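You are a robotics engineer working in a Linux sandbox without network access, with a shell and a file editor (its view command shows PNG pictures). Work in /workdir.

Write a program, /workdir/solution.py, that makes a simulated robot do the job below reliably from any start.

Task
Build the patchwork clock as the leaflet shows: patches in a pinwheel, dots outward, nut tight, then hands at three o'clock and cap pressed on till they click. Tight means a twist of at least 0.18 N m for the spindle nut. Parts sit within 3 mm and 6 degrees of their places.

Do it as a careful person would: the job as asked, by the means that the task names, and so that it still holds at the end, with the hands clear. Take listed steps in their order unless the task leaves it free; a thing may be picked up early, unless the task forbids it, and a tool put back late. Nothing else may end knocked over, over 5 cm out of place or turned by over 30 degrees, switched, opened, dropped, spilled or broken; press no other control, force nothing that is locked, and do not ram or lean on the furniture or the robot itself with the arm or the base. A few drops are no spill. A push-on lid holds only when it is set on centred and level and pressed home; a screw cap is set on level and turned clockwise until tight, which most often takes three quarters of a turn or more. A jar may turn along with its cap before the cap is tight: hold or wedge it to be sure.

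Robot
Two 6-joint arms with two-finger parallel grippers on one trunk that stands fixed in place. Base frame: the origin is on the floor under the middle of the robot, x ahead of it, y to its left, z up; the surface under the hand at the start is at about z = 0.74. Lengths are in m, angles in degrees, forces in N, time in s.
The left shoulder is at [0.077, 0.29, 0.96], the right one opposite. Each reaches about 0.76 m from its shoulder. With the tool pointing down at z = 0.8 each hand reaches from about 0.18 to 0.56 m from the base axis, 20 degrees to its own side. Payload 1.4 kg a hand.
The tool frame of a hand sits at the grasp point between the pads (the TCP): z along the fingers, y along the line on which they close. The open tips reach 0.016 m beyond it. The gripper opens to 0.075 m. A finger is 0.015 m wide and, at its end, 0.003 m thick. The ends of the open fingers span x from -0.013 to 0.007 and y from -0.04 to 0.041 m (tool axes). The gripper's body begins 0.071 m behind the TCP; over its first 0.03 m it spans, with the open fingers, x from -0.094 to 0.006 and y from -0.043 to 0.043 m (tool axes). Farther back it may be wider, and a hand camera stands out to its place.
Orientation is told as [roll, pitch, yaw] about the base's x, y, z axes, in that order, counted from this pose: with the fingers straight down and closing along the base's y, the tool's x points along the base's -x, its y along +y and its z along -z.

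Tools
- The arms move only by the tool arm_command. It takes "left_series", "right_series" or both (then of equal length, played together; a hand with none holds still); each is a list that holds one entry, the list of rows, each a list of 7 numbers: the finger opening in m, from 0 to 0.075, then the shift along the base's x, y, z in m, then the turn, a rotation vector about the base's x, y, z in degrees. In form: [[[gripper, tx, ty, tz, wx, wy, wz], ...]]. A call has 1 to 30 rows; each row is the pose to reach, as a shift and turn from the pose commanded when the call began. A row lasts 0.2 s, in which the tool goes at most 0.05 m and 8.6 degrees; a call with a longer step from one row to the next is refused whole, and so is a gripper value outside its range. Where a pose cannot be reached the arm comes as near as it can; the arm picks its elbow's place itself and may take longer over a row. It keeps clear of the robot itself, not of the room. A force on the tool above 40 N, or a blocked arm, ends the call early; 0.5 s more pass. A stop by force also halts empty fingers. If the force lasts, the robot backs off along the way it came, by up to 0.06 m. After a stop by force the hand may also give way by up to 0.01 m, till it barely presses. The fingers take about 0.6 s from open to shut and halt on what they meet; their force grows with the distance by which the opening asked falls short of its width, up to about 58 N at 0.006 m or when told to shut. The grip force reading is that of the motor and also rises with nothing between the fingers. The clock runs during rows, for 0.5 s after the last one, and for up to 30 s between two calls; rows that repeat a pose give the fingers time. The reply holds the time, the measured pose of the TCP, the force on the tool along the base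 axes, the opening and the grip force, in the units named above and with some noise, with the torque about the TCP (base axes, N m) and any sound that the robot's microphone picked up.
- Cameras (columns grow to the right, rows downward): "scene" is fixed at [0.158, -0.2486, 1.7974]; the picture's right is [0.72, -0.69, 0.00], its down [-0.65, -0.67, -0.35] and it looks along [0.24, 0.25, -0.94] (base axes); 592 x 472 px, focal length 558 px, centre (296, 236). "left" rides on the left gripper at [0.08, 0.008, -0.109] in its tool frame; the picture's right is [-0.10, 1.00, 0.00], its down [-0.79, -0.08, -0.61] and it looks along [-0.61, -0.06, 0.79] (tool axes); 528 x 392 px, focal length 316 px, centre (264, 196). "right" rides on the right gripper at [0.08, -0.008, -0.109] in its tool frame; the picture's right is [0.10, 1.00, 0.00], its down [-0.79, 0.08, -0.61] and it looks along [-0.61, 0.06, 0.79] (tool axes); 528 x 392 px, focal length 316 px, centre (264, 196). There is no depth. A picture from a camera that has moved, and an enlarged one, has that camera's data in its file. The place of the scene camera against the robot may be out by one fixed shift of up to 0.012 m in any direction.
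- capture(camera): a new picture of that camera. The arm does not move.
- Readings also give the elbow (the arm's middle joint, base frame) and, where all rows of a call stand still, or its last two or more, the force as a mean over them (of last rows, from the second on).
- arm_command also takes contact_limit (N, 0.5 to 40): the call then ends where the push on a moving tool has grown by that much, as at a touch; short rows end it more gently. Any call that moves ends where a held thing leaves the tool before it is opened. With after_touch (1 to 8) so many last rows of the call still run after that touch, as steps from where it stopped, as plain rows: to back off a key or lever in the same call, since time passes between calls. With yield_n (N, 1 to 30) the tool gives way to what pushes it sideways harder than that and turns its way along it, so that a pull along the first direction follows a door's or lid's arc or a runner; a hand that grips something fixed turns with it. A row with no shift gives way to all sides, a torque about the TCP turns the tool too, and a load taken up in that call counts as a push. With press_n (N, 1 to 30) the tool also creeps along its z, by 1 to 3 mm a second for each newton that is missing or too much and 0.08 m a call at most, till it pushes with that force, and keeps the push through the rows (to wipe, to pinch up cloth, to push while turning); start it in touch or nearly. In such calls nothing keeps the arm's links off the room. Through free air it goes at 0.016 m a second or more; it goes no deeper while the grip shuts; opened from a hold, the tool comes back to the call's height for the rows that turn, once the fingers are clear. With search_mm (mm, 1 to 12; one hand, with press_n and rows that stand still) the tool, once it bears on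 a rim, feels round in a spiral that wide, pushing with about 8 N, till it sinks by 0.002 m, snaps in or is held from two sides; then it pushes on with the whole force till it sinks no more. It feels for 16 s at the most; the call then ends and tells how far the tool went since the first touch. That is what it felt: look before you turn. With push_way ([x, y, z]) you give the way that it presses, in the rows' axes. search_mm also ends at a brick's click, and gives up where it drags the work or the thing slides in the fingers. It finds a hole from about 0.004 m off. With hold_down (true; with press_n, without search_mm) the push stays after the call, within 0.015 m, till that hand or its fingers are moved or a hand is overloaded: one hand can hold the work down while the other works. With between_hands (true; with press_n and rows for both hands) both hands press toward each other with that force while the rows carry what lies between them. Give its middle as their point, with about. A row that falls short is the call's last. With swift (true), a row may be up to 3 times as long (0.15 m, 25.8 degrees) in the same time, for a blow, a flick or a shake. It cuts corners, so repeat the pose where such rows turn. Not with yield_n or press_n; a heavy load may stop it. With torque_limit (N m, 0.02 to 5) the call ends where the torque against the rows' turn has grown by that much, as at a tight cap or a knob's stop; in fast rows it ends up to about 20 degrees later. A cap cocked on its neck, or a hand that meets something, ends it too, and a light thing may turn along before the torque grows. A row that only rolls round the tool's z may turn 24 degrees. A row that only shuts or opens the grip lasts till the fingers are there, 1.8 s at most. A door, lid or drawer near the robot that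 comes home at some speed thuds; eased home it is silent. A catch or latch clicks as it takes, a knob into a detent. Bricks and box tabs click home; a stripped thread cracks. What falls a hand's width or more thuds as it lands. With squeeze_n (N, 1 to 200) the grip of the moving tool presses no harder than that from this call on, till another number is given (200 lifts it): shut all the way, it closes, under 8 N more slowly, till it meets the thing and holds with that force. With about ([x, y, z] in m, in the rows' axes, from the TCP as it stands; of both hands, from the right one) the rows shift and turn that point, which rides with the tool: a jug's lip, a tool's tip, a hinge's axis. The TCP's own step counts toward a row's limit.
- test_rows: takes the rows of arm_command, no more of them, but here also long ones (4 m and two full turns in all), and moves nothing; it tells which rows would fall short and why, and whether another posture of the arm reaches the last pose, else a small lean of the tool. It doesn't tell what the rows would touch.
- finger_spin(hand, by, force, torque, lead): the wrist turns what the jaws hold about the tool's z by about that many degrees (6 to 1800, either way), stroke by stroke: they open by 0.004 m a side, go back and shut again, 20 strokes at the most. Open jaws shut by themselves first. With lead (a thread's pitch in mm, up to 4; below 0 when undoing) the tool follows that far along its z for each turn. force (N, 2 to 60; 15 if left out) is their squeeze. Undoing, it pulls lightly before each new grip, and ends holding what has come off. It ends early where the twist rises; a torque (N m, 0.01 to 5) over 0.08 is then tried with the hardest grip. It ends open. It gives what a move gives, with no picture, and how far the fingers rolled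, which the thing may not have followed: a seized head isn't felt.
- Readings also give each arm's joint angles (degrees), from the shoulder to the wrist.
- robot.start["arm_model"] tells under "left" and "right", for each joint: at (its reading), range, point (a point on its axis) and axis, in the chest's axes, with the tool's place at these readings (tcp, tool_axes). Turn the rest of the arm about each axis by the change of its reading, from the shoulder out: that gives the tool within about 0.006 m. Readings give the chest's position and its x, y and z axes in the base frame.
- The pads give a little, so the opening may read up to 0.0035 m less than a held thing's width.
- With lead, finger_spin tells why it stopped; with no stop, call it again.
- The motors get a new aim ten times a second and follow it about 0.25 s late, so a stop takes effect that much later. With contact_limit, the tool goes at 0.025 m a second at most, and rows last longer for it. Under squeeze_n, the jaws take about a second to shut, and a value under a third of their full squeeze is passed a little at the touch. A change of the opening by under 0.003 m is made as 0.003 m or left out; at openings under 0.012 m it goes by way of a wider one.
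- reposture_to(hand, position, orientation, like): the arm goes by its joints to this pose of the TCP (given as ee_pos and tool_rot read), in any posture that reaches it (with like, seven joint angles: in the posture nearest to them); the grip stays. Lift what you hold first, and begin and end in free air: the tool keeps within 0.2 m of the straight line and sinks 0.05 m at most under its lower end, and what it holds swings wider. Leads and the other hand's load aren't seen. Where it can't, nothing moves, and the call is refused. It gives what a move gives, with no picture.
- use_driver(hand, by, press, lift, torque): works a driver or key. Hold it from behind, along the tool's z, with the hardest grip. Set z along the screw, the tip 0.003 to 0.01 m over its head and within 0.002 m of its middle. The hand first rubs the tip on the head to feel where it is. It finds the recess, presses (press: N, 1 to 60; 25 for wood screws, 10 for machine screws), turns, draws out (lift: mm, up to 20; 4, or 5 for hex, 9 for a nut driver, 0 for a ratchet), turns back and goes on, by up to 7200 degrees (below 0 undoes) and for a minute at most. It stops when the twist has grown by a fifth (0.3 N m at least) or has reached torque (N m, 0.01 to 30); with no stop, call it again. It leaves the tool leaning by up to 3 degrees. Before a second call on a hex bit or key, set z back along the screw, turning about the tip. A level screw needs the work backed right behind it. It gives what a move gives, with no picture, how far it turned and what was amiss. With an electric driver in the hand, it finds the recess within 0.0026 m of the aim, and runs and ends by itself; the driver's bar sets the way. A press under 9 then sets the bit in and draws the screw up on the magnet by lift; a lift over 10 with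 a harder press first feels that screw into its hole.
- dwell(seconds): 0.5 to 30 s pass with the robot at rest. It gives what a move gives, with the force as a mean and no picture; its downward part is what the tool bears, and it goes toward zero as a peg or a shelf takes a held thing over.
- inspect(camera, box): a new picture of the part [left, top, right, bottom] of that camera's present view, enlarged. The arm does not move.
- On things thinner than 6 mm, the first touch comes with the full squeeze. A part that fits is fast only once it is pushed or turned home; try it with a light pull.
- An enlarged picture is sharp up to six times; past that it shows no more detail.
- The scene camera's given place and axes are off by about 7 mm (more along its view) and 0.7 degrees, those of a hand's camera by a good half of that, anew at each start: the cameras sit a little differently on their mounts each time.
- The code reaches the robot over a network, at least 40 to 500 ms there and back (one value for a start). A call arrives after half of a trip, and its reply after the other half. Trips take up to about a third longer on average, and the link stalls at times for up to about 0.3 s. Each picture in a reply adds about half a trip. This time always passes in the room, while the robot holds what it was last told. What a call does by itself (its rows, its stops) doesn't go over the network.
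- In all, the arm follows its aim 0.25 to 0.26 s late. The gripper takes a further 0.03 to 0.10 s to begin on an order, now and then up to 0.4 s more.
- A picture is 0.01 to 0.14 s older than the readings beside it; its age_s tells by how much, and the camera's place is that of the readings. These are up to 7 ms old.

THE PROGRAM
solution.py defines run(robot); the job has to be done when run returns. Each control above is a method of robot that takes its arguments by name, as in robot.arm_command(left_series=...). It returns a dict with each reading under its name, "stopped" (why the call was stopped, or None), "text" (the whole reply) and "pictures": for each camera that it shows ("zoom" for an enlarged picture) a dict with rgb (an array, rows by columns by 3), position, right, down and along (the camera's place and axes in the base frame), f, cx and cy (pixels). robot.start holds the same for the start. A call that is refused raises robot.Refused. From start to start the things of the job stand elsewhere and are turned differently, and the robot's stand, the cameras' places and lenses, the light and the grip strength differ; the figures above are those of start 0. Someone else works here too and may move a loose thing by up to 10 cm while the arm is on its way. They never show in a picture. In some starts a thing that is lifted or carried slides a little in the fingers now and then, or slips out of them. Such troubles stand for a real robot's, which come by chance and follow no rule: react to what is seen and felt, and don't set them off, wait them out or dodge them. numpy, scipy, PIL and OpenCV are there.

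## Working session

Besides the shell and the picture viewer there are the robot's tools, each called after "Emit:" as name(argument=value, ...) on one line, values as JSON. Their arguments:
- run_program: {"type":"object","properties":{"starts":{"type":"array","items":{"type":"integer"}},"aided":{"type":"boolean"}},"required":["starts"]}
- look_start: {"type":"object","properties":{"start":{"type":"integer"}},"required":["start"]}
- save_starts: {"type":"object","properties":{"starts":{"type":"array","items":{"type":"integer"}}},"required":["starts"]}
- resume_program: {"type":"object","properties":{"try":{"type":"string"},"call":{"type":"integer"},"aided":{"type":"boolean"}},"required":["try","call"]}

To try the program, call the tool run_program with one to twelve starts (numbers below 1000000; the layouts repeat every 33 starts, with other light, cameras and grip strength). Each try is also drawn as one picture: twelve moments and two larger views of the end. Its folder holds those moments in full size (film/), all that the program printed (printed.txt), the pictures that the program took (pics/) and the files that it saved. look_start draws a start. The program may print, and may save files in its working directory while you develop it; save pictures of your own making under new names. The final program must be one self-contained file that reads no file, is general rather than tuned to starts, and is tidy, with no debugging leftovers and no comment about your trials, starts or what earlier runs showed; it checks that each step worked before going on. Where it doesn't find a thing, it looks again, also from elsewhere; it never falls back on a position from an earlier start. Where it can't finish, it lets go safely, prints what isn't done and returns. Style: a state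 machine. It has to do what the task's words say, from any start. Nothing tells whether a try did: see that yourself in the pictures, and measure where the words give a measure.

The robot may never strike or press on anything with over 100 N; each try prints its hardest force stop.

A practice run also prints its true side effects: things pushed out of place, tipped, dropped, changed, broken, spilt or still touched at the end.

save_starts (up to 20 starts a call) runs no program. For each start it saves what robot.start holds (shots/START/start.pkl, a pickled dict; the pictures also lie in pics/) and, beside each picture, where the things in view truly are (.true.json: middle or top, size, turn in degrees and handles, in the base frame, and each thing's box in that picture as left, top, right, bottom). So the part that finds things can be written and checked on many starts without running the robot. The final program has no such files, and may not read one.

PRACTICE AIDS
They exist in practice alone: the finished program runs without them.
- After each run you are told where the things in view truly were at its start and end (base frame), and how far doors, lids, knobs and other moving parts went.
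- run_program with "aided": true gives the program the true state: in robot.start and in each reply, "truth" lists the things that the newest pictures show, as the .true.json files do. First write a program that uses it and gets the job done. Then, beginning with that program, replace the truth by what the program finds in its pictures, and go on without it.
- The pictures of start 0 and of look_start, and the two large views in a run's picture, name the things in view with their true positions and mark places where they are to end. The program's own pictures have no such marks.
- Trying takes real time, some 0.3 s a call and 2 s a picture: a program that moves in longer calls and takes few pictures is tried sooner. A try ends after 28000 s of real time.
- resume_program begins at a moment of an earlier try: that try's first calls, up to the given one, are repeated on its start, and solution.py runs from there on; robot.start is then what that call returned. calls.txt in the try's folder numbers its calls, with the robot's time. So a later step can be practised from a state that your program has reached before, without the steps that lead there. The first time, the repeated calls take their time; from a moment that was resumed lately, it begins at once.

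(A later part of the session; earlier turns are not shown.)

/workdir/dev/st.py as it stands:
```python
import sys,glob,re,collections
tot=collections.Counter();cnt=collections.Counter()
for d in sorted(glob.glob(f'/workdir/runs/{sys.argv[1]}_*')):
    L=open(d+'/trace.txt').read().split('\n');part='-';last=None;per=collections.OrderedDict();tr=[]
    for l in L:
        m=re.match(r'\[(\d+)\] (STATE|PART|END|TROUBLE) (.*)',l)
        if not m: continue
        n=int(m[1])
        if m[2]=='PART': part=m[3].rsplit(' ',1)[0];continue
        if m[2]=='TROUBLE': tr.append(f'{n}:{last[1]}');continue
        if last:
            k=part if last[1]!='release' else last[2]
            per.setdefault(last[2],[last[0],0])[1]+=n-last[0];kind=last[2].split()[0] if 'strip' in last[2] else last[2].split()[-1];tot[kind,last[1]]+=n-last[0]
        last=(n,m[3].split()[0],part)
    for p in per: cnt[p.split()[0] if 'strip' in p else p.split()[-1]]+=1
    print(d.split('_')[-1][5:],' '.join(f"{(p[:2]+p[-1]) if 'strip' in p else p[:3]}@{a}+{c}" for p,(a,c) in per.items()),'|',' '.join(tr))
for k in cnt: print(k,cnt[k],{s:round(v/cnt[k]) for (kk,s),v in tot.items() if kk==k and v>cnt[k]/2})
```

Emit:
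run_program(starts=[19,20,21,22,23,25,26,27,28,29,30,31], aided=true)

```text
start 19: the program ran to its end; ended at 1795 s after 1341 calls; force stops 0; side effects: none; picture: runs/034_start19/film.png
truly, at the start (base frame, m): clock board middle [0.46, -0.01, 0.782], turned -91.0 degrees; clock patch middle [0.433, 0.128, 0.758], turned 99.0 degrees; clock patch middle [0.356, 0.259, 0.756], turned -102.0 degrees; clock patch middle [0.598, 0.207, 0.752], turned 132.0 degrees; clock patch middle [0.515, 0.265, 0.758], turned 0.0 degrees; hour strip middle [0.585, -0.154, 0.753], turned 110.0 degrees; hour strip middle [0.55, -0.202, 0.753], turned -90.0 degrees; hour strip middle [0.56, -0.26, 0.753], turned -87.0 degrees; hour strip middle [0.421, -0.334, 0.753], turned 166.0 degrees; centre square middle [0.49, -0.337, 0.755], turned -90.0 degrees; spindle nut middle [0.492, -0.263, 0.75], turned -29.0 degrees; hour hand middle [0.437, -0.188, 0.75], turned -41.0 degrees; minute hand middle [0.365, -0.278, 0.755], turned -86.0 degrees; spindle cap middle [0.46, -0.3, 0.752], turned 180.0 degrees; clock parts board middle [0.48, -0.23, 0.746], turned -90.0 degrees; patch board middle [0.465, 0.215, 0.743], turned -90.0 degrees
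truly, at the end (base frame, m): clock board middle [0.459, -0.012, 0.782], turned -91.0 degrees; clock patch middle [0.488, 0.029, 0.776], turned -91.0 degrees; clock patch middle [0.487, -0.053, 0.776], turned 179.0 degrees; clock patch middle [0.406, -0.052, 0.776], turned 90.0 degrees; clock patch middle [0.407, 0.029, 0.776], turned -1.0 degrees; hour strip middle [0.407, -0.011, 0.771], turned 89.0 degrees; hour strip middle [0.447, 0.029, 0.771], turned -1.0 degrees; hour strip middle [0.488, -0.012, 0.771], turned -91.0 degrees; hour strip middle [0.447, -0.052, 0.771], turned 179.0 degrees; centre square middle [0.447, -0.012, 0.779], turned -94.0 degrees; spindle nut middle [0.447, -0.012, 0.792], turned 19.0 degrees; hour hand middle [0.447, -0.03, 0.803], turned -91.0 degrees; minute hand middle [0.477, -0.012, 0.813], turned -90.0 degrees; spindle cap middle [0.447, -0.012, 0.825], turned -162.0 degrees; patch board middle [0.465, 0.215, 0.743], turned -90.0 degrees; clock parts board middle [0.48, -0.23, 0.746], turned -90.0 degrees
The clock is built.

start 20: the program ran to its end; ended at 1703 s after 1315 calls; force stops 0; side effects: none; picture: runs/034_start20/film.png
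truly, at the start (base frame, m): clock board middle [0.457, -0.05, 0.782], turned -90.0 degrees; clock patch middle [0.371, 0.081, 0.758], turned -103.0 degrees; clock patch middle [0.369, 0.254, 0.758], turned 19.0 degrees; clock patch middle [0.582, 0.111, 0.752], turned -7.0 degrees; clock patch middle [0.558, 0.25, 0.758], turned 126.0 degrees; hour strip middle [0.556, -0.178, 0.753], turned 138.0 degrees; hour strip middle [0.501, -0.283, 0.753], turned 177.0 degrees; hour strip middle [0.565, -0.296, 0.753], turned 80.0 degrees; hour strip middle [0.554, -0.379, 0.753], turned 108.0 degrees; centre square middle [0.424, -0.383, 0.755], turned 153.0 degrees; spindle nut middle [0.45, -0.218, 0.75], turned -161.0 degrees; hour hand middle [0.393, -0.205, 0.757], turned -94.0 degrees; minute hand middle [0.325, -0.325, 0.744], turned 140.0 degrees; spindle cap middle [0.491, -0.356, 0.752], turned 52.0 degrees; patch board middle [0.465, 0.165, 0.743], turned -90.0 degrees; clock parts board middle [0.483, -0.277, 0.746], turned -94.0 degrees
truly, at the end (base frame, m): clock board middle [0.458, -0.049, 0.782], turned -90.0 degrees; clock patch middle [0.486, -0.009, 0.776], turned -90.0 degrees; clock patch middle [0.486, -0.09, 0.776], turned 180.0 degrees; clock patch middle [0.405, -0.09, 0.776], turned 90.0 degrees; clock patch middle [0.406, -0.009, 0.776], turned 0.0 degrees; hour strip middle [0.406, -0.049, 0.771], turned 91.0 degrees; hour strip middle [0.446, -0.09, 0.771], turned 180.0 degrees; hour strip middle [0.446, -0.009, 0.771], turned 0.0 degrees; hour strip middle [0.487, -0.049, 0.771], turned -90.0 degrees; centre square middle [0.446, -0.05, 0.779], turned 92.0 degrees; spindle nut middle [0.446, -0.049, 0.792], turned -131.0 degrees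; hour hand middle [0.446, -0.068, 0.803], turned -90.0 degrees; minute hand middle [0.476, -0.05, 0.813], turned -90.0 degrees; spindle cap middle [0.446, -0.049, 0.825], turned 113.0 degrees; clock parts board middle [0.483, -0.277, 0.746], turned -94.0 degrees; patch board middle [0.461, 0.166, 0.743], turned -91.0 degrees
While in state 'pick': the left arm was stopped: stopped in row 6 (left hand): the held thing left the tool; the commanded pose is now the measured one
The clock is built.

start 21: the program ran to its end; ended at 1602 s after 1327 calls; force stops 0; side effects: none; picture: runs/034_start21/film.png
truly, at the start (base frame, m): clock board middle [0.444, 0.05, 0.782], turned -88.0 degrees; clock patch middle [0.387, 0.227, 0.758], turned -75.0 degrees; clock patch middle [0.385, 0.321, 0.758], turned -62.0 degrees; clock patch middle [0.557, 0.195, 0.758], turned -171.0 degrees; clock patch middle [0.499, 0.36, 0.758], turned -53.0 degrees; hour strip middle [0.477, -0.081, 0.753], turned -165.0 degrees; hour strip middle [0.55, -0.152, 0.753], turned -90.0 degrees; hour strip middle [0.589, -0.072, 0.753], turned -158.0 degrees; hour strip middle [0.483, -0.286, 0.753], turned -81.0 degrees; centre square middle [0.423, -0.084, 0.755], turned 16.0 degrees; spindle nut middle [0.46, -0.18, 0.75], turned 180.0 degrees; hour hand middle [0.352, -0.094, 0.744], turned 79.0 degrees; minute hand middle [0.349, -0.216, 0.752], turned 89.0 degrees; spindle cap middle [0.436, -0.218, 0.752], turned -50.0 degrees; patch board middle [0.465, 0.265, 0.743], turned -90.0 degrees; clock parts board middle [0.48, -0.18, 0.746], turned -90.0 degrees
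truly, at the end (base frame, m): clock board middle [0.443, 0.049, 0.782], turned -89.0 degrees; clock patch middle [0.471, 0.091, 0.776], turned -89.0 degrees; clock patch middle [0.473, 0.009, 0.776], turned -179.0 degrees; clock patch middle [0.392, 0.008, 0.776], turned 91.0 degrees; clock patch middle [0.39, 0.089, 0.776], turned 1.0 degrees; hour strip middle [0.432, 0.008, 0.771], turned -179.0 degrees; hour strip middle [0.472, 0.05, 0.771], turned -89.0 degrees; hour strip middle [0.391, 0.048, 0.771], turned 92.0 degrees; hour strip middle [0.431, 0.089, 0.771], turned 1.0 degrees; centre square middle [0.431, 0.049, 0.779], turned 2.0 degrees; spindle nut middle [0.431, 0.049, 0.792], turned -24.0 degrees; hour hand middle [0.432, 0.03, 0.803], turned -88.0 degrees; minute hand middle [0.461, 0.05, 0.813], turned -89.0 degrees; spindle cap middle [0.431, 0.049, 0.825], turned 44.0 degrees; patch board middle [0.465, 0.265, 0.743], turned -90.0 degrees; clock parts board middle [0.48, -0.18, 0.746], turned -90.0 degrees
While in state 'bring': the right arm was stopped: stopped in row 13 (right hand): the held thing left the tool; the commanded pose is now the measured one
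The clock is built.

start 22: the program ran to its end; ended at 1483 s after 1352 calls; force stops 0; side effects: none; picture: runs/034_start22/film.png
truly, at the start (base frame, m): clock board middle [0.475, 0.041, 0.782], turned -92.0 degrees; clock patch middle [0.376, 0.192, 0.758], turned 150.0 degrees; clock patch middle [0.382, 0.32, 0.758], turned -98.0 degrees; clock patch middle [0.501, 0.189, 0.758], turned 23.0 degrees; clock patch middle [0.546, 0.361, 0.758], turned 96.0 degrees; hour strip middle [0.423, -0.117, 0.753], turned 2.0 degrees; hour strip middle [0.55, -0.152, 0.753], turned -90.0 degrees; hour strip middle [0.55, -0.208, 0.753], turned -90.0 degrees; hour strip middle [0.536, -0.279, 0.753], turned -2.0 degrees; centre square middle [0.51, -0.082, 0.755], turned 176.0 degrees; spindle nut middle [0.476, -0.133, 0.75], turned -1.0 degrees; hour hand middle [0.385, -0.114, 0.757], turned -90.0 degrees; minute hand middle [0.336, -0.201, 0.744], turned 37.0 degrees; spindle cap middle [0.47, -0.28, 0.752], turned 147.0 degrees; clock parts board middle [0.48, -0.18, 0.746], turned -90.0 degrees; patch board middle [0.465, 0.265, 0.743], turned -90.0 degrees
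truly, at the end (base frame, m): clock board middle [0.475, 0.04, 0.782], turned -92.0 degrees; clock patch middle [0.504, 0.08, 0.776], turned -92.0 degrees; clock patch middle [0.502, -0.001, 0.776], turned 178.0 degrees; clock patch middle [0.421, 0.001, 0.776], turned 88.0 degrees; clock patch middle [0.423, 0.082, 0.776], turned -2.0 degrees; hour strip middle [0.503, 0.04, 0.771], turned -91.0 degrees; hour strip middle [0.422, 0.042, 0.771], turned 88.0 degrees; hour strip middle [0.464, 0.081, 0.771], turned -2.0 degrees; hour strip middle [0.461, 0.0, 0.771], turned 178.0 degrees; centre square middle [0.462, 0.04, 0.779], turned 178.0 degrees; spindle nut middle [0.463, 0.041, 0.792], turned 18.0 degrees; hour hand middle [0.462, 0.022, 0.803], turned -92.0 degrees; minute hand middle [0.493, 0.04, 0.813], turned -91.0 degrees; spindle cap middle [0.463, 0.041, 0.825], turned -175.0 degrees; patch board middle [0.465, 0.265, 0.743], turned -90.0 degrees; clock parts board middle [0.48, -0.18, 0.746], turned -90.0 degrees
While in state 'pick': the right arm was stopped: stopped in row 6 (right hand): the held thing left the tool; the commanded pose is now the measured one
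The clock is built.

start 23: the program ran to its end; ended at 1430 s after 1240 calls; force stops 0; side effects: none; picture: runs/034_start23/film.png
truly, at the start (base frame, m): clock board middle [0.389, 0.048, 0.782], turned -95.0 degrees; clock patch middle [0.397, 0.199, 0.758], turned -129.0 degrees; clock patch middle [0.334, 0.293, 0.752], turned 127.0 degrees; clock patch middle [0.498, 0.216, 0.758], turned -19.0 degrees; clock patch middle [0.529, 0.347, 0.758], turned 136.0 degrees; hour strip middle [0.578, -0.108, 0.753], turned -24.0 degrees; hour strip middle [0.504, -0.142, 0.753], turned -82.0 degrees; hour strip middle [0.528, -0.195, 0.753], turned -69.0 degrees; hour strip middle [0.576, -0.261, 0.753], turned -20.0 degrees; centre square middle [0.444, -0.09, 0.755], turned -41.0 degrees; spindle nut middle [0.442, -0.183, 0.75], turned 5.0 degrees; hour hand middle [0.385, -0.114, 0.757], turned -90.0 degrees; minute hand middle [0.355, -0.226, 0.745], turned -106.0 degrees; spindle cap middle [0.436, -0.282, 0.752], turned 114.0 degrees; clock parts board middle [0.48, -0.18, 0.746], turned -90.0 degrees; patch board middle [0.469, 0.265, 0.743], turned -88.0 degrees
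truly, at the end (base frame, m): clock board middle [0.388, 0.048, 0.782], turned -95.0 degrees; clock patch middle [0.421, 0.086, 0.776], turned -95.0 degrees; clock patch middle [0.413, 0.005, 0.776], turned 175.0 degrees; clock patch middle [0.332, 0.012, 0.776], turned 85.0 degrees; clock patch middle [0.34, 0.093, 0.776], turned -5.0 degrees; hour strip middle [0.38, 0.09, 0.771], turned -5.0 degrees; hour strip middle [0.417, 0.045, 0.771], turned -95.0 degrees; hour strip middle [0.336, 0.053, 0.771], turned 85.0 degrees; hour strip middle [0.373, 0.009, 0.771], turned 175.0 degrees; centre square middle [0.377, 0.049, 0.779], turned -96.0 degrees; spindle nut middle [0.377, 0.049, 0.792], turned 24.0 degrees; hour hand middle [0.375, 0.031, 0.803], turned -95.0 degrees; minute hand middle [0.406, 0.046, 0.813], turned -95.0 degrees; spindle cap middle [0.377, 0.049, 0.825], turned 154.0 degrees; patch board middle [0.469, 0.265, 0.743], turned -88.0 degrees; clock parts board middle [0.48, -0.18, 0.746], turned -90.0 degrees
The clock is built.

start 25: the program ran to its end; ended at 1776 s after 1458 calls; force stops 0; side effects: none; picture: runs/034_start25/film.png
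truly, at the start (base frame, m): clock board middle [0.506, 0.098, 0.782], turned -83.0 degrees; clock patch middle [0.453, 0.271, 0.758], turned -22.0 degrees; clock patch middle [0.416, 0.373, 0.758], turned -149.0 degrees; clock patch middle [0.602, 0.255, 0.758], turned 95.0 degrees; clock patch middle [0.539, 0.392, 0.758], turned 61.0 degrees; hour strip middle [0.494, -0.054, 0.753], turned 12.0 degrees; hour strip middle [0.6, -0.102, 0.753], turned -90.0 degrees; hour strip middle [0.639, -0.151, 0.753], turned 92.0 degrees; hour strip middle [0.6, -0.214, 0.753], turned -90.0 degrees; centre square middle [0.537, -0.076, 0.755], turned 107.0 degrees; spindle nut middle [0.523, -0.122, 0.75], turned -144.0 degrees; hour hand middle [0.435, -0.064, 0.757], turned -90.0 degrees; minute hand middle [0.318, -0.164, 0.744], turned 172.0 degrees; spindle cap middle [0.51, -0.2, 0.752], turned 180.0 degrees; patch board middle [0.515, 0.315, 0.743], turned -90.0 degrees; clock parts board middle [0.53, -0.13, 0.746], turned -90.0 degrees
truly, at the end (base frame, m): clock board middle [0.505, 0.099, 0.782], turned -85.0 degrees; clock patch middle [0.53, 0.142, 0.776], turned -85.0 degrees; clock patch middle [0.538, 0.061, 0.776], turned -175.0 degrees; clock patch middle [0.456, 0.054, 0.776], turned 95.0 degrees; clock patch middle [0.449, 0.135, 0.776], turned 5.0 degrees; hour strip middle [0.497, 0.058, 0.771], turned -175.0 degrees; hour strip middle [0.453, 0.094, 0.771], turned 95.0 degrees; hour strip middle [0.533, 0.102, 0.771], turned -85.0 degrees; hour strip middle [0.49, 0.138, 0.771], turned 5.0 degrees; centre square middle [0.494, 0.097, 0.779], turned -176.0 degrees; spindle nut middle [0.493, 0.098, 0.792], turned 85.0 degrees; hour hand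 middle [0.495, 0.079, 0.803], turned -85.0 degrees; minute hand middle [0.523, 0.101, 0.813], turned -85.0 degrees; spindle cap middle [0.493, 0.098, 0.825], turned -45.0 degrees; patch board middle [0.515, 0.315, 0.743], turned -90.0 degrees; clock parts board middle [0.53, -0.13, 0.746], turned -90.0 degrees
While in state 'set_down': the left arm was stopped: stopped in row 6 (left hand): the held thing left the tool; the commanded pose is now the measured one
The clock is built.

start 26: the program ran to its end; ended at 2259 s after 1820 calls; force stops 0; side effects: none; picture: runs/034_start26/film.png
truly, at the start (base frame, m): clock board middle [0.462, -0.004, 0.782], turned -91.0 degrees; clock patch middle [0.37, 0.185, 0.758], turned -82.0 degrees; clock patch middle [0.384, 0.301, 0.758], turned -5.0 degrees; clock patch middle [0.574, 0.136, 0.756], turned -174.0 degrees; clock patch middle [0.522, 0.275, 0.758], turned -11.0 degrees; hour strip middle [0.55, -0.146, 0.753], turned -90.0 degrees; hour strip middle [0.576, -0.207, 0.753], turned 129.0 degrees; hour strip middle [0.437, -0.17, 0.753], turned 89.0 degrees; hour strip middle [0.555, -0.29, 0.753], turned -98.0 degrees; centre square middle [0.493, -0.127, 0.755], turned -21.0 degrees; spindle nut middle [0.497, -0.248, 0.75], turned 86.0 degrees; hour hand middle [0.384, -0.206, 0.758], turned -176.0 degrees; minute hand middle [0.296, -0.265, 0.744], turned 18.0 degrees; spindle cap middle [0.487, -0.285, 0.752], turned -123.0 degrees; clock parts board middle [0.48, -0.23, 0.746], turned -90.0 degrees; patch board middle [0.465, 0.215, 0.743], turned -90.0 degrees
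truly, at the end (base frame, m): clock board middle [0.461, -0.007, 0.782], turned -90.0 degrees; clock patch middle [0.49, 0.034, 0.776], turned -90.0 degrees; clock patch middle [0.49, -0.047, 0.776], turned -179.0 degrees; clock patch middle [0.408, -0.047, 0.776], turned 90.0 degrees; clock patch middle [0.409, 0.035, 0.776], turned 0.0 degrees; hour strip middle [0.49, -0.007, 0.771], turned -90.0 degrees; hour strip middle [0.409, -0.006, 0.771], turned 90.0 degrees; hour strip middle [0.449, -0.047, 0.771], turned 179.0 degrees; hour strip middle [0.45, 0.034, 0.771], turned 0.0 degrees; centre square middle [0.45, -0.006, 0.779], turned -1.0 degrees; spindle nut middle [0.449, -0.006, 0.792], turned -69.0 degrees; hour hand middle [0.449, -0.025, 0.803], turned -91.0 degrees; minute hand middle [0.479, -0.006, 0.813], turned -90.0 degrees; spindle cap middle [0.449, -0.006, 0.825], turned 102.0 degrees; clock parts board middle [0.48, -0.23, 0.746], turned -90.0 degrees; patch board middle [0.465, 0.215, 0.743], turned -90.0 degrees
While in state 'pick': the left arm was stopped: stopped in row 6 (left hand): the held thing left the tool; the commanded pose is now the measured one
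While in state 'pick': the right arm does not get to where it should
While in state 'pick': the left arm does not get to where it should
While in state 'pick': the right arm does not get to where it should
While in state 'pick': the right arm does not get to where it should
While in state 'pick': the left arm does not get to where it should
While in state 'bring': the right arm was stopped: stopped in row 12 (right hand): the held thing left the tool; the commanded pose is now the measured one
The clock is built.

start 27: the program ran to its end; ended at 1533 s after 1369 calls; force stops 0; side effects: none; picture: runs/034_start27/film.png
truly, at the start (base frame, m): clock board middle [0.508, 0.042, 0.782], turned -88.0 degrees; clock patch middle [0.479, 0.264, 0.758], turned 68.0 degrees; clock patch middle [0.415, 0.373, 0.756], turned -82.0 degrees; clock patch middle [0.6, 0.182, 0.758], turned 109.0 degrees; clock patch middle [0.602, 0.324, 0.758], turned -115.0 degrees; hour strip middle [0.569, -0.211, 0.753], turned 112.0 degrees; hour strip middle [0.596, -0.095, 0.753], turned 133.0 degrees; hour strip middle [0.634, -0.207, 0.753], turned 20.0 degrees; hour strip middle [0.632, -0.264, 0.753], turned -89.0 degrees; centre square middle [0.477, -0.133, 0.755], turned 163.0 degrees; spindle nut middle [0.517, -0.132, 0.75], turned 173.0 degrees; hour hand middle [0.435, -0.114, 0.757], turned -90.0 degrees; minute hand middle [0.403, -0.253, 0.746], turned 173.0 degrees; spindle cap middle [0.499, -0.241, 0.752], turned 64.0 degrees; patch board middle [0.515, 0.265, 0.743], turned -90.0 degrees; clock parts board middle [0.53, -0.18, 0.746], turned -90.0 degrees
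truly, at the end (base frame, m): clock board middle [0.51, 0.04, 0.782], turned -87.0 degrees; clock patch middle [0.536, 0.082, 0.776], turned -87.0 degrees; clock patch middle [0.54, 0.001, 0.776], turned -177.0 degrees; clock patch middle [0.459, -0.002, 0.776], turned 93.0 degrees; clock patch middle [0.455, 0.079, 0.776], turned 3.0 degrees; hour strip middle [0.499, 0.0, 0.771], turned -177.0 degrees; hour strip middle [0.457, 0.038, 0.771], turned 93.0 degrees; hour strip middle [0.496, 0.08, 0.771], turned 2.0 degrees; hour strip middle [0.538, 0.042, 0.771], turned -87.0 degrees; centre square middle [0.497, 0.039, 0.779], turned -176.0 degrees; spindle nut middle [0.498, 0.04, 0.792], turned -170.0 degrees; hour hand middle [0.499, 0.021, 0.803], turned -87.0 degrees; minute hand middle [0.528, 0.041, 0.813], turned -87.0 degrees; spindle cap middle [0.498, 0.04, 0.825], turned 83.0 degrees; patch board middle [0.515, 0.265, 0.743], turned -90.0 degrees; clock parts board middle [0.53, -0.18, 0.746], turned -90.0 degrees
The clock is built.

start 28: the program ran to its end; ended at 1844 s after 1613 calls; force stops 0; side effects: none; picture: runs/034_start28/film.png
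truly, at the start (base frame, m): clock board middle [0.507, 0.1, 0.782], turned -90.0 degrees; clock patch middle [0.472, 0.297, 0.758], turned -169.0 degrees; clock patch middle [0.48, 0.441, 0.755], turned -120.0 degrees; clock patch middle [0.631, 0.244, 0.755], turned -118.0 degrees; clock patch middle [0.603, 0.353, 0.758], turned -111.0 degrees; hour strip middle [0.561, -0.023, 0.753], turned 140.0 degrees; hour strip middle [0.6, -0.102, 0.753], turned -90.0 degrees; hour strip middle [0.6, -0.158, 0.753], turned -90.0 degrees; hour strip middle [0.6, -0.214, 0.753], turned -90.0 degrees; centre square middle [0.46, -0.027, 0.755], turned -155.0 degrees; spindle nut middle [0.513, -0.157, 0.75], turned -94.0 degrees; hour hand middle [0.412, -0.094, 0.75], turned -81.0 degrees; minute hand middle [0.298, -0.209, 0.744], turned -175.0 degrees; spindle cap middle [0.521, -0.234, 0.752], turned -170.0 degrees; patch board middle [0.515, 0.322, 0.743], turned -90.0 degrees
truly, at the end (base frame, m): clock board middle [0.503, 0.1, 0.782], turned -90.0 degrees; clock patch middle [0.532, 0.14, 0.776], turned -90.0 degrees; clock patch middle [0.532, 0.059, 0.776], turned -180.0 degrees; clock patch middle [0.451, 0.059, 0.776], turned 90.0 degrees; clock patch middle [0.451, 0.141, 0.776], turned 0.0 degrees; hour strip middle [0.491, 0.059, 0.771], turned 179.0 degrees; hour strip middle [0.451, 0.1, 0.771], turned 89.0 degrees; hour strip middle [0.491, 0.141, 0.771], turned -1.0 degrees; hour strip middle [0.532, 0.1, 0.771], turned -91.0 degrees; centre square middle [0.491, 0.1, 0.779], turned -99.0 degrees; spindle nut middle [0.491, 0.1, 0.792], turned -64.0 degrees; hour hand middle [0.491, 0.081, 0.803], turned -90.0 degrees; minute hand middle [0.521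, 0.1, 0.813], turned -90.0 degrees; spindle cap middle [0.491, 0.1, 0.825], turned -98.0 degrees; patch board middle [0.515, 0.322, 0.743], turned -90.0 degrees; clock parts board middle [0.528, -0.13, 0.746], turned -89.0 degrees
Not done: centre square.

start 29: the program ran to its end; ended at 1489 s after 1216 calls; force stops 0; side effects: none; picture: runs/034_start29/film.png
truly, at the start (base frame, m): clock board middle [0.391, 0.044, 0.782], turned 82.0 degrees; clock patch middle [0.382, 0.22, 0.758], turned -84.0 degrees; clock patch middle [0.407, 0.347, 0.758], turned 123.0 degrees; clock patch middle [0.581, 0.18, 0.755], turned 158.0 degrees; clock patch middle [0.532, 0.348, 0.758], turned 137.0 degrees; hour strip middle [0.569, -0.071, 0.753], turned 64.0 degrees; hour strip middle [0.52, -0.146, 0.753], turned 90.0 degrees; hour strip middle [0.55, -0.208, 0.753], turned -90.0 degrees; hour strip middle [0.55, -0.264, 0.753], turned -90.0 degrees; centre square middle [0.413, -0.158, 0.755], turned 8.0 degrees; spindle nut middle [0.46, -0.18, 0.75], turned 180.0 degrees; hour hand middle [0.373, -0.11, 0.757], turned 22.0 degrees; minute hand middle [0.297, -0.208, 0.744], turned -158.0 degrees; spindle cap middle [0.475, -0.26, 0.752], turned -47.0 degrees; patch board middle [0.465, 0.265, 0.743], turned -90.0 degrees; clock parts board middle [0.48, -0.18, 0.746], turned -90.0 degrees
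truly, at the end (base frame, m): clock board middle [0.39, 0.043, 0.782], turned 82.0 degrees; clock patch middle [0.356, 0.007, 0.776], turned 82.0 degrees; clock patch middle [0.367, 0.087, 0.776], turned -7.0 degrees; clock patch middle [0.447, 0.076, 0.776], turned -98.0 degrees; clock patch middle [0.436, -0.005, 0.776], turned 172.0 degrees; hour strip middle [0.396, 0.001, 0.771], turned 172.0 degrees; hour strip middle [0.361, 0.047, 0.771], turned 82.0 degrees; hour strip middle [0.441, 0.035, 0.771], turned -98.0 degrees; hour strip middle [0.407, 0.081, 0.771], turned -8.0 degrees; centre square middle [0.401, 0.041, 0.779], turned 81.0 degrees; spindle nut middle [0.401, 0.041, 0.792], turned -80.0 degrees; hour hand middle [0.404, 0.06, 0.803], turned 83.0 degrees; minute hand middle [0.372, 0.045, 0.813], turned 82.0 degrees; spindle cap middle [0.401, 0.041, 0.825], turned 58.0 degrees; patch board middle [0.465, 0.265, 0.743], turned -90.0 degrees; clock parts board middle [0.48, -0.18, 0.746], turned -90.0 degrees
The clock is built.

start 30: the program ran to its end; ended at 1872 s after 1478 calls; force stops 0; side effects: none; picture: runs/034_start30/film.png
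truly, at the start (base frame, m): clock board middle [0.492, 0.05, 0.782], turned 86.0 degrees; clock patch middle [0.359, 0.263, 0.757], turned 56.0 degrees; clock patch middle [0.377, 0.361, 0.758], turned -102.0 degrees; clock patch middle [0.523, 0.245, 0.758], turned 133.0 degrees; clock patch middle [0.595, 0.342, 0.752], turned 69.0 degrees; hour strip middle [0.52, -0.097, 0.753], turned 124.0 degrees; hour strip middle [0.45, -0.235, 0.753], turned -74.0 degrees; hour strip middle [0.56, -0.221, 0.753], turned -96.0 degrees; hour strip middle [0.519, -0.286, 0.753], turned -2.0 degrees; centre square middle [0.445, -0.083, 0.755], turned 127.0 degrees; spindle nut middle [0.464, -0.149, 0.75], turned -94.0 degrees; hour hand middle [0.402, -0.101, 0.754], turned -79.0 degrees; minute hand middle [0.354, -0.18, 0.748], turned -29.0 degrees; spindle cap middle [0.479, -0.282, 0.752], turned 104.0 degrees; patch board middle [0.465, 0.265, 0.743], turned -90.0 degrees; clock parts board middle [0.482, -0.178, 0.746], turned -88.0 degrees
truly, at the end (base frame, m): clock board middle [0.491, 0.049, 0.782], turned 86.0 degrees; clock patch middle [0.46, 0.011, 0.776], turned 86.0 degrees; clock patch middle [0.466, 0.092, 0.776], turned -4.0 degrees; clock patch middle [0.546, 0.086, 0.776], turned -94.0 degrees; clock patch middle [0.541, 0.005, 0.776], turned 176.0 degrees; hour strip middle [0.5, 0.008, 0.771], turned 176.0 degrees; hour strip middle [0.506, 0.089, 0.771], turned -4.0 degrees; hour strip middle [0.543, 0.046, 0.771], turned -94.0 degrees; hour strip middle [0.463, 0.051, 0.771], turned 86.0 degrees; centre square middle [0.503, 0.048, 0.779], turned 176.0 degrees; spindle nut middle [0.503, 0.048, 0.792], turned -33.0 degrees; hour hand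 middle [0.504, 0.067, 0.803], turned 87.0 degrees; minute hand middle [0.473, 0.05, 0.813], turned 86.0 degrees; spindle cap middle [0.503, 0.048, 0.825], turned -168.0 degrees; patch board middle [0.465, 0.265, 0.743], turned -90.0 degrees; clock parts board middle [0.482, -0.178, 0.746], turned -88.0 degrees
The clock is built.

start 31: the program ran to its end; ended at 2040 s after 1678 calls; force stops 0; side effects: none; picture: runs/034_start31/film.png
truly, at the start (base frame, m): clock board middle [0.541, 0.038, 0.782], turned -86.0 degrees; clock patch middle [0.464, 0.183, 0.758], turned 84.0 degrees; clock patch middle [0.473, 0.369, 0.757], turned 152.0 degrees; clock patch middle [0.565, 0.215, 0.758], turned 180.0 degrees; clock patch middle [0.649, 0.337, 0.752], turned -105.0 degrees; hour strip middle [0.522, -0.097, 0.753], turned -149.0 degrees; hour strip middle [0.596, -0.166, 0.753], turned -91.0 degrees; hour strip middle [0.567, -0.219, 0.753], turned -28.0 degrees; hour strip middle [0.594, -0.278, 0.753], turned -91.0 degrees; centre square middle [0.494, -0.213, 0.755], turned -97.0 degrees; spindle nut middle [0.501, -0.169, 0.75], turned -161.0 degrees; hour hand middle [0.438, -0.093, 0.76], turned -171.0 degrees; minute hand middle [0.289, -0.19, 0.744], turned 68.0 degrees; spindle cap middle [0.504, -0.262, 0.752], turned 179.0 degrees; patch board middle [0.515, 0.265, 0.743], turned -90.0 degrees
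truly, at the end (base frame, m): clock board middle [0.536, 0.039, 0.782], turned -86.0 degrees; clock patch middle [0.561, 0.081, 0.776], turned -85.0 degrees; clock patch middle [0.568, 0.001, 0.776], turned -175.0 degrees; clock patch middle [0.487, -0.005, 0.776], turned 94.0 degrees; clock patch middle [0.48, 0.076, 0.776], turned 4.0 degrees; hour strip middle [0.484, 0.035, 0.771], turned 95.0 degrees; hour strip middle [0.565, 0.041, 0.771], turned -85.0 degrees; hour strip middle [0.521, 0.078, 0.771], turned 4.0 degrees; hour strip middle [0.527, -0.002, 0.771], turned -176.0 degrees; centre square middle [0.524, 0.038, 0.779], turned -177.0 degrees; spindle nut middle [0.524, 0.038, 0.792], turned -135.0 degrees; hour hand middle [0.526, 0.02, 0.803], turned -85.0 degrees; minute hand middle [0.554, 0.04, 0.813], turned -86.0 degrees; spindle cap middle [0.524, 0.038, 0.825], turned -124.0 degrees; patch board middle [0.515, 0.265, 0.743], turned -90.0 degrees; clock parts board middle [0.526, -0.192, 0.746], turned -91.0 degrees
The clock is built.
```

```bash
cd /workdir; du -sh runs; ls runs | cut -c1-3 | sort | uniq -c | tr '\n' ' '; python3 dev/st.py 034; grep -n "TRUE square" runs/034_start28/trace.txt | awk '{print}' | cut -c1-160 | uniq -f3 | head -70
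```

```text
42G	runs
      1 003       3 004       1 005       1 006       1 007       1 008       1 009       1 010       2 011       8 012       4 013       2 014       2 015       6 016       1 017       1 018       3 019       1 020       1 021       1 022       1 023       4 024       1 025       1 026      12 027      12 028      12 029      12 030       6 031       6 032       1 033      12 034 19 -@0+143 cen@143+80 st1@223+44 st2@267+44 st3@311+53 st4@364+70 red@434+115 tea@549+85 yel@634+162 blu@796+92 nut@888+248 hou@1136+68 min@1204+54 cap@1258+82 | 
20 -@0+154 cen@154+65 st1@219+46 st2@265+64 st3@329+83 st4@412+68 red@480+52 tea@532+87 yel@619+137 blu@756+95 nut@851+248 hou@1099+61 min@1160+59 cap@1219+95 | 641:pick
21 -@0+156 cen@156+69 st1@225+45 st2@270+79 st3@349+50 st4@399+53 red@452+68 tea@520+68 yel@588+148 blu@736+139 nut@875+252 hou@1127+68 min@1195+63 cap@1258+68 | 898:bring
22 -@0+157 cen@157+66 st1@223+93 st2@316+87 st3@403+47 st4@450+58 red@508+90 tea@598+115 yel@713+53 blu@766+100 nut@866+246 hou@1112+67 min@1179+100 cap@1279+72 | 884:pick
23 -@0+145 cen@145+95 st1@240+45 st2@285+64 st3@349+50 st4@399+74 red@473+50 tea@523+73 yel@596+65 blu@661+81 nut@742+250 hou@992+59 min@1051+104 cap@1155+84 | 
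25 -@0+156 cen@156+116 st1@272+88 st2@360+99 st3@459+73 st4@532+95 red@627+57 tea@684+56 yel@740+105 blu@845+98 nut@943+276 hou@1219+72 min@1291+62 cap@1353+104 | 770:set_down
26 -@0+149 cen@149+74 st1@223+44 st2@267+41 st3@308+499 st4@362+66 red@428+63 tea@491+116 yel@607+98 blu@705+141 nut@1291+328 hou@1619+70 min@1689+62 cap@1751+68 | 505:pick 913:pick 977:pick 1040:pick 1133:pick 1222:pick 1321:bring
27 -@0+172 cen@172+89 st1@261+67 st2@328+95 st3@423+62 st4@485+57 red@542+87 tea@629+60 yel@689+62 blu@751+108 nut@859+337 hou@1196+46 min@1242+59 cap@1301+67 | 
28 -@0+150 cen@150+127 st1@277+98 st2@375+91 st3@466+78 st4@544+101 red@645+72 tea@717+66 yel@783+97 blu@880+111 nut@991+309 hou@1300+68 min@1368+141 cap@1509+103 | 
29 -@0+168 cen@168+89 st1@257+42 st2@299+48 st3@347+44 st4@391+43 red@434+101 tea@535+96 yel@631+76 blu@707+71 nut@778+248 hou@1026+60 min@1086+62 cap@1148+67 | 
30 -@0+168 cen@168+73 st1@241+56 st2@297+81 st3@378+81 st4@459+119 red@578+86 tea@664+73 yel@737+105 blu@842+110 nut@952+247 hou@1199+97 min@1296+104 cap@1400+77 | 
31 -@0+169 cen@169+99 st1@268+49 st2@317+98 st3@415+75 st4@490+70 red@560+86 tea@646+77 yel@723+106 blu@829+108 nut@937+369 hou@1306+77 min@1383+220 cap@1603+74 | 
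- 12 {'begin': 4, 'calibrate': 44, 'survey': 109}
square 12 {'verify': 8, 'approach': 6, 'pick': 17, 'bring': 5, 'align': 26, 'insert': 12, 'lower': 5, 'release': 6}
strip 48 {'verify': 2, 'plan': 1, 'approach': 7, 'pick': 25, 'bring': 5, 'align': 16, 'insert': 6, 'lower': 3, 'release': 6, 'find': 1, 'set_down': 3}
patch 48 {'verify': 2, 'approach': 5, 'pick': 21, 'set_down': 2, 'bring': 5, 'align': 25, 'insert': 15, 'lower': 6, 'release': 6, 'review': 4}
nut 12 {'verify': 1, 'approach': 8, 'pick': 20, 'bring': 5, 'align': 22, 'insert': 12, 'lower': 1, 'screw': 23, 'regrip': 172, 'tighten': 6, 'release': 6, 'find': 2, 'set_down': 2}
hand 24 {'verify': 1, 'approach': 6, 'pick': 20, 'bring': 5, 'align': 16, 'insert': 9, 'lower': 3, 'click': 4, 'release': 6, 'set_down': 1, 'find': 8}
cap 12 {'approach': 5, 'pick': 15, 'bring': 5, 'align': 14, 'insert': 5, 'click': 4, 'release': 6, 'review': 22, 'finish': 2, 'set_down': 1}
91:[150]   TRUE square 25.00 clock -90.00 centre square before verify
118:[187]   TRUE square 24.00 clock -90.00 centre square before carry
124:[192]   TRUE square 0.00 clock -90.00 centre square before align
130:[198]   TRUE square 1.00 clock -90.00 centre square before insert
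248:[358]   TRUE square 0.00 clock -90.00 strip 1 before insert
811:[1060]   TRUE square 4.00 clock -90.00 nut before lower
880:[1200]   TRUE square -8.00 clock -90.00 nut before tighten
894:[1211]   TRUE square -9.00 clock -90.00 nut before regrip
899:[1223]   TRUE square -8.00 clock -90.00 nut before screw
914:[1248]   TRUE square -7.00 clock -90.00 nut before tighten
931:[1263]   TRUE square -9.00 clock -90.00 nut before regrip
```

```bash
cd /workdir; cat src/trace_dev.py; cat dev/devsol.py
```

```text
import numpy as np, cv2, os, time, pickle
np.set_printoptions(precision=2,suppress=True,linewidth=250)
TR={'f':None,'calls':0,'t':0,'n':0,'truth':{},'skip':()}
KEYS=set(['stopped','text','time_s','chest position','chest axes','pictures','arm_model','truth']+[a+b for a in('left_','right_') for b in('ee_pos','tool_rot','ft_force','ft_torque','grip_width','finger_force','joint angles','elbow')])
def note(*a):
    if TR['f'] is None: TR['f']=open('trace.txt','w',buffering=1)
    print(f"[{TR['calls']}]",*[f'{x:.2f}' if isinstance(x,float) else x for x in a],file=TR['f'])
def heard(arm,reply):
    TR['t']=reply.get('time_s')
    for k in reply:
        if k not in KEYS: KEYS.add(k);note('   KEY',k,str(reply[k])[:100])
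    for l in reply['text'].split('\n'):
        if l and not l.startswith(('left_','right_','time_s','chest','left joints allow','right joints allow')): note('   TEXT',l[:400])
def show(tag,*fits,view=None):
    if not TR.get('pics'): return
    v=view or fits[0].view;im=v.rgb.copy()
    for k,f in enumerate(fits):
        e=f.edges
        for u,q,d in zip(e.pixels,e.quality,e.offset):
            im[int(round(u[1])),int(round(u[0]))]=c=(0,255,255) if q>.15 and abs(d)<1.5*f.noise else (255,0,255)
            if v.f>400: cv2.circle(im,tuple(int(x) for x in np.rint(u*8)),5,c,-1,cv2.LINE_AA,3)
    t=f"{TR['calls']} {tag} "+' '.join(f'{f.score:.2f}' for f in fits)
    cv2.putText(im,t,(3,385),0,.5,(0,0,0),3);cv2.putText(im,t,(3,385),0,.5,(255,255,255))
    os.makedirs('dbg',exist_ok=True);TR['n']+=1
    cv2.imwrite(f"dbg/{TR['calls']:04d}_{TR['n']%100:02d}_{tag.replace(' ','-')}.jpg",im[...,::-1],[cv2.IMWRITE_JPEG_QUALITY,90,cv2.IMWRITE_JPEG_SAMPLING_FACTOR,cv2.IMWRITE_JPEG_SAMPLING_FACTOR_444])
def keep(tag,**kw):
    if not TR.get('pics'): return
    os.makedirs('keep',exist_ok=True)
    for k,v in kw.items():
        if hasattr(v,'rgb'): kw[k]=dict(rgb=v.rgb,f=v.f,cx=v.centre[0]+.5,cy=v.centre[1]+.5,camera=v.camera,gripper=[(h.corners,h.planes,h.black) for h in v.gripper],blockers=[(h.corners,h.planes,h.black) for h in v.blockers])
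    pickle.dump(kw,open(f"keep/{TR['calls']:04d}_{tag.replace(' ','-')}.pkl",'wb'))
class Counted:
    def __init__(s,robot): s._r=robot;s.start=robot.start;s.Refused=robot.Refused
    def __getattr__(s,k):
        f=getattr(s._r,k)
        def g(**kw):
            TR['calls']+=1;r=f(**kw)
            for t in r.get('truth') or []: TR['truth'][t['name']]=t;TR.setdefault('all',{})[(t['name'],*np.round(t['centre'],2))]=t
            return r
        return g
class _P(pickle.Pickler):
    def persistent_id(s,o): return 'robot' if isinstance(o,Counted) else None
def checkpoint(job,state):
    note('STATE',state.__name__,'t',TR['t'],'cpu',time.process_time())
    t=TR['truth']
    if job.bench.parts[0].attempts and all(k in t for k in('clock board','centre square')):
        y=float((t['centre square']['yaw']-t['clock board']['yaw']+45)%90-45)
        if y!=TR.get('sq'): TR['sq']=y;note('  TRUE square',y,'clock',t['clock board']['yaw'],job.part and job.part.name,'before',state.__name__)
    os.makedirs('ck',exist_ok=True)
    for a in job.arms: a.first_picture['rgb']=None
    with open(f"ck/{TR['calls']:04d}_{state.__name__}.pkl",'wb') as f: _P(f).dump(job)
    for a in job.arms: a.first_picture['rgb']=np.zeros((392,528,3),np.uint8)
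    if TR.get('hook'): TR['hook'](job,state)
def restore(path,robot):
    class U(pickle.Unpickler):
        def persistent_load(s,i): return robot
    job=U(open(path,'rb')).load();n,st=os.path.basename(path)[:-4].split('_',1);TR['calls']=int(n)
    import e_world
    for a in job.arms: a.first_picture['rgb']=np.zeros((392,528,3),np.uint8)
    for p,q in zip(job.bench.parts,e_world.parts_in_order()):
        for k,v in vars(q).items():
            if k in('shape','seats','tips','ledges','body','hub') or not hasattr(p,k): setattr(p,k,v)
    fresh=e_world.Bench()
    for k,v in vars(fresh).items():
        if k.endswith('shape') or not hasattr(job.bench,k): setattr(job.bench,k,v)
    if robot is not None:
        import g_job
        st0=robot.start;robot.start=pickle.load(open('/workdir/shots/0/start.pkl','rb'));j=g_job.Job(robot);robot.start=st0
        for o,n in [(job,j)]+list(zip(job.arms,j.arms)):
            for k,v in vars(n).items():
                if not hasattr(o,k): setattr(o,k,v)
    return job,getattr(job,st,None)
def dump_world(job):
    from a_geometry import yaw_of,tilt_of,apply
    for p in job.bench.parts:
        note('   ',p.name,*((apply(p.T,p.shape.middle),yaw_of(p.T),tilt_of(p.T)) if p.T is not None else ('missing',)))
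def tell_choice(job,tag,c,T):
    if c.arm is None: return note(tag,'none')
    note(tag,c.arm.name,float(c.cost),'open',float(c.opening),c.T[:3,3],*(('q',c.arm.joints_for(T@c.T),'pitch',float(np.degrees(np.arctan2(-c.T[2,0],-c.T[2,2])))) if T is not None else ()))
def moved(kind,arm,q0,what,par,free):
    with open('moves.pkl','ab') as f: pickle.dump((TR['calls'],kind,arm.name,q0,what,arm.q,par,free,arm.force,arm.torque),f)
import os
os.environ['OPENBLAS_NUM_THREADS']='1'
import sys,traceback
sys.path.insert(0,'/workdir/src')
from g_job import *
def main(robot,resume=None,hook=None,after=None,pics=True,skip=()):
    TR["skip"]=skip
    robot=Counted(robot);TR['pics']=pics;TR['hook']=hook
    try:
        if resume: job,state=restore(resume,robot)
        else: job=Job(robot);state=job.begin
        if after: after(job,state)
        else: job.run(state)
    except StopIteration: pass
    except Exception:
        note(traceback.format_exc());print(traceback.format_exc()[-600:])
    note('END',TR['t'])
    try: verdict(robot.capture(camera='scene').get('truth'))
    except Exception: note(traceback.format_exc())
def verdict(truth):
    if not truth: return
    c=[t for t in truth if t['name']=='clock board'][0];R=rz(c['yaw']+90);o=np.array(c['centre'])*1000-R@(12,0,0);o[2]=0
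    out=[];bad=[];k=0;n=0
    for t in truth:
        p=R.T@(np.array(t['centre'])*1000-o);y=t['yaw']-c['yaw'];nm=t['name']
        if nm=='clock patch': w=rz(-90*k)@(40.5,40.5,776);y=wrap(y+90*k);k+=1
        elif nm=='hour strip': a=90*round(math.atan2(p[1],p[0])/DEG/90);w=rz(a)@(40.5,0,771);y=wrap(y-a)
        elif nm=='centre square': w=(0,0,779);y=wrap(y,90)
        elif nm=='spindle nut': w=(0,0,792.5);y=0
        elif nm=='hour hand': w=(0,-18.5,803.5);y=wrap(y)
        elif nm=='minute hand': w=(30,0,813.5);y=wrap(y)
        elif nm=='spindle cap': w=(0,0,825);y=0
        else: continue
        n+=1;d=norm(p-w);tl=min(t['tilt'],180-t['tilt']);s=f"{nm.split()[-1]} {d:.1f}/{y:.0f}/{tl}";out.append(s)
        if d>2.8 or abs(y)>5.5 or tl>5.5: bad.append(s)
    note('VERDICT','OK' if n==13 and not bad else f'BAD seen {n} {bad}');note('  truth',' '.join(out))
def is_start(robot,*ns):
    def key(s): return np.r_[s['left_ee_pos'],s['right_ee_pos'],s['pictures']['scene']['position']]
    return any(np.abs(key(robot.start)-key(pickle.load(open(f'/workdir/shots/{n}/start.pkl','rb')))).max()<6e-4 for n in ns)
```

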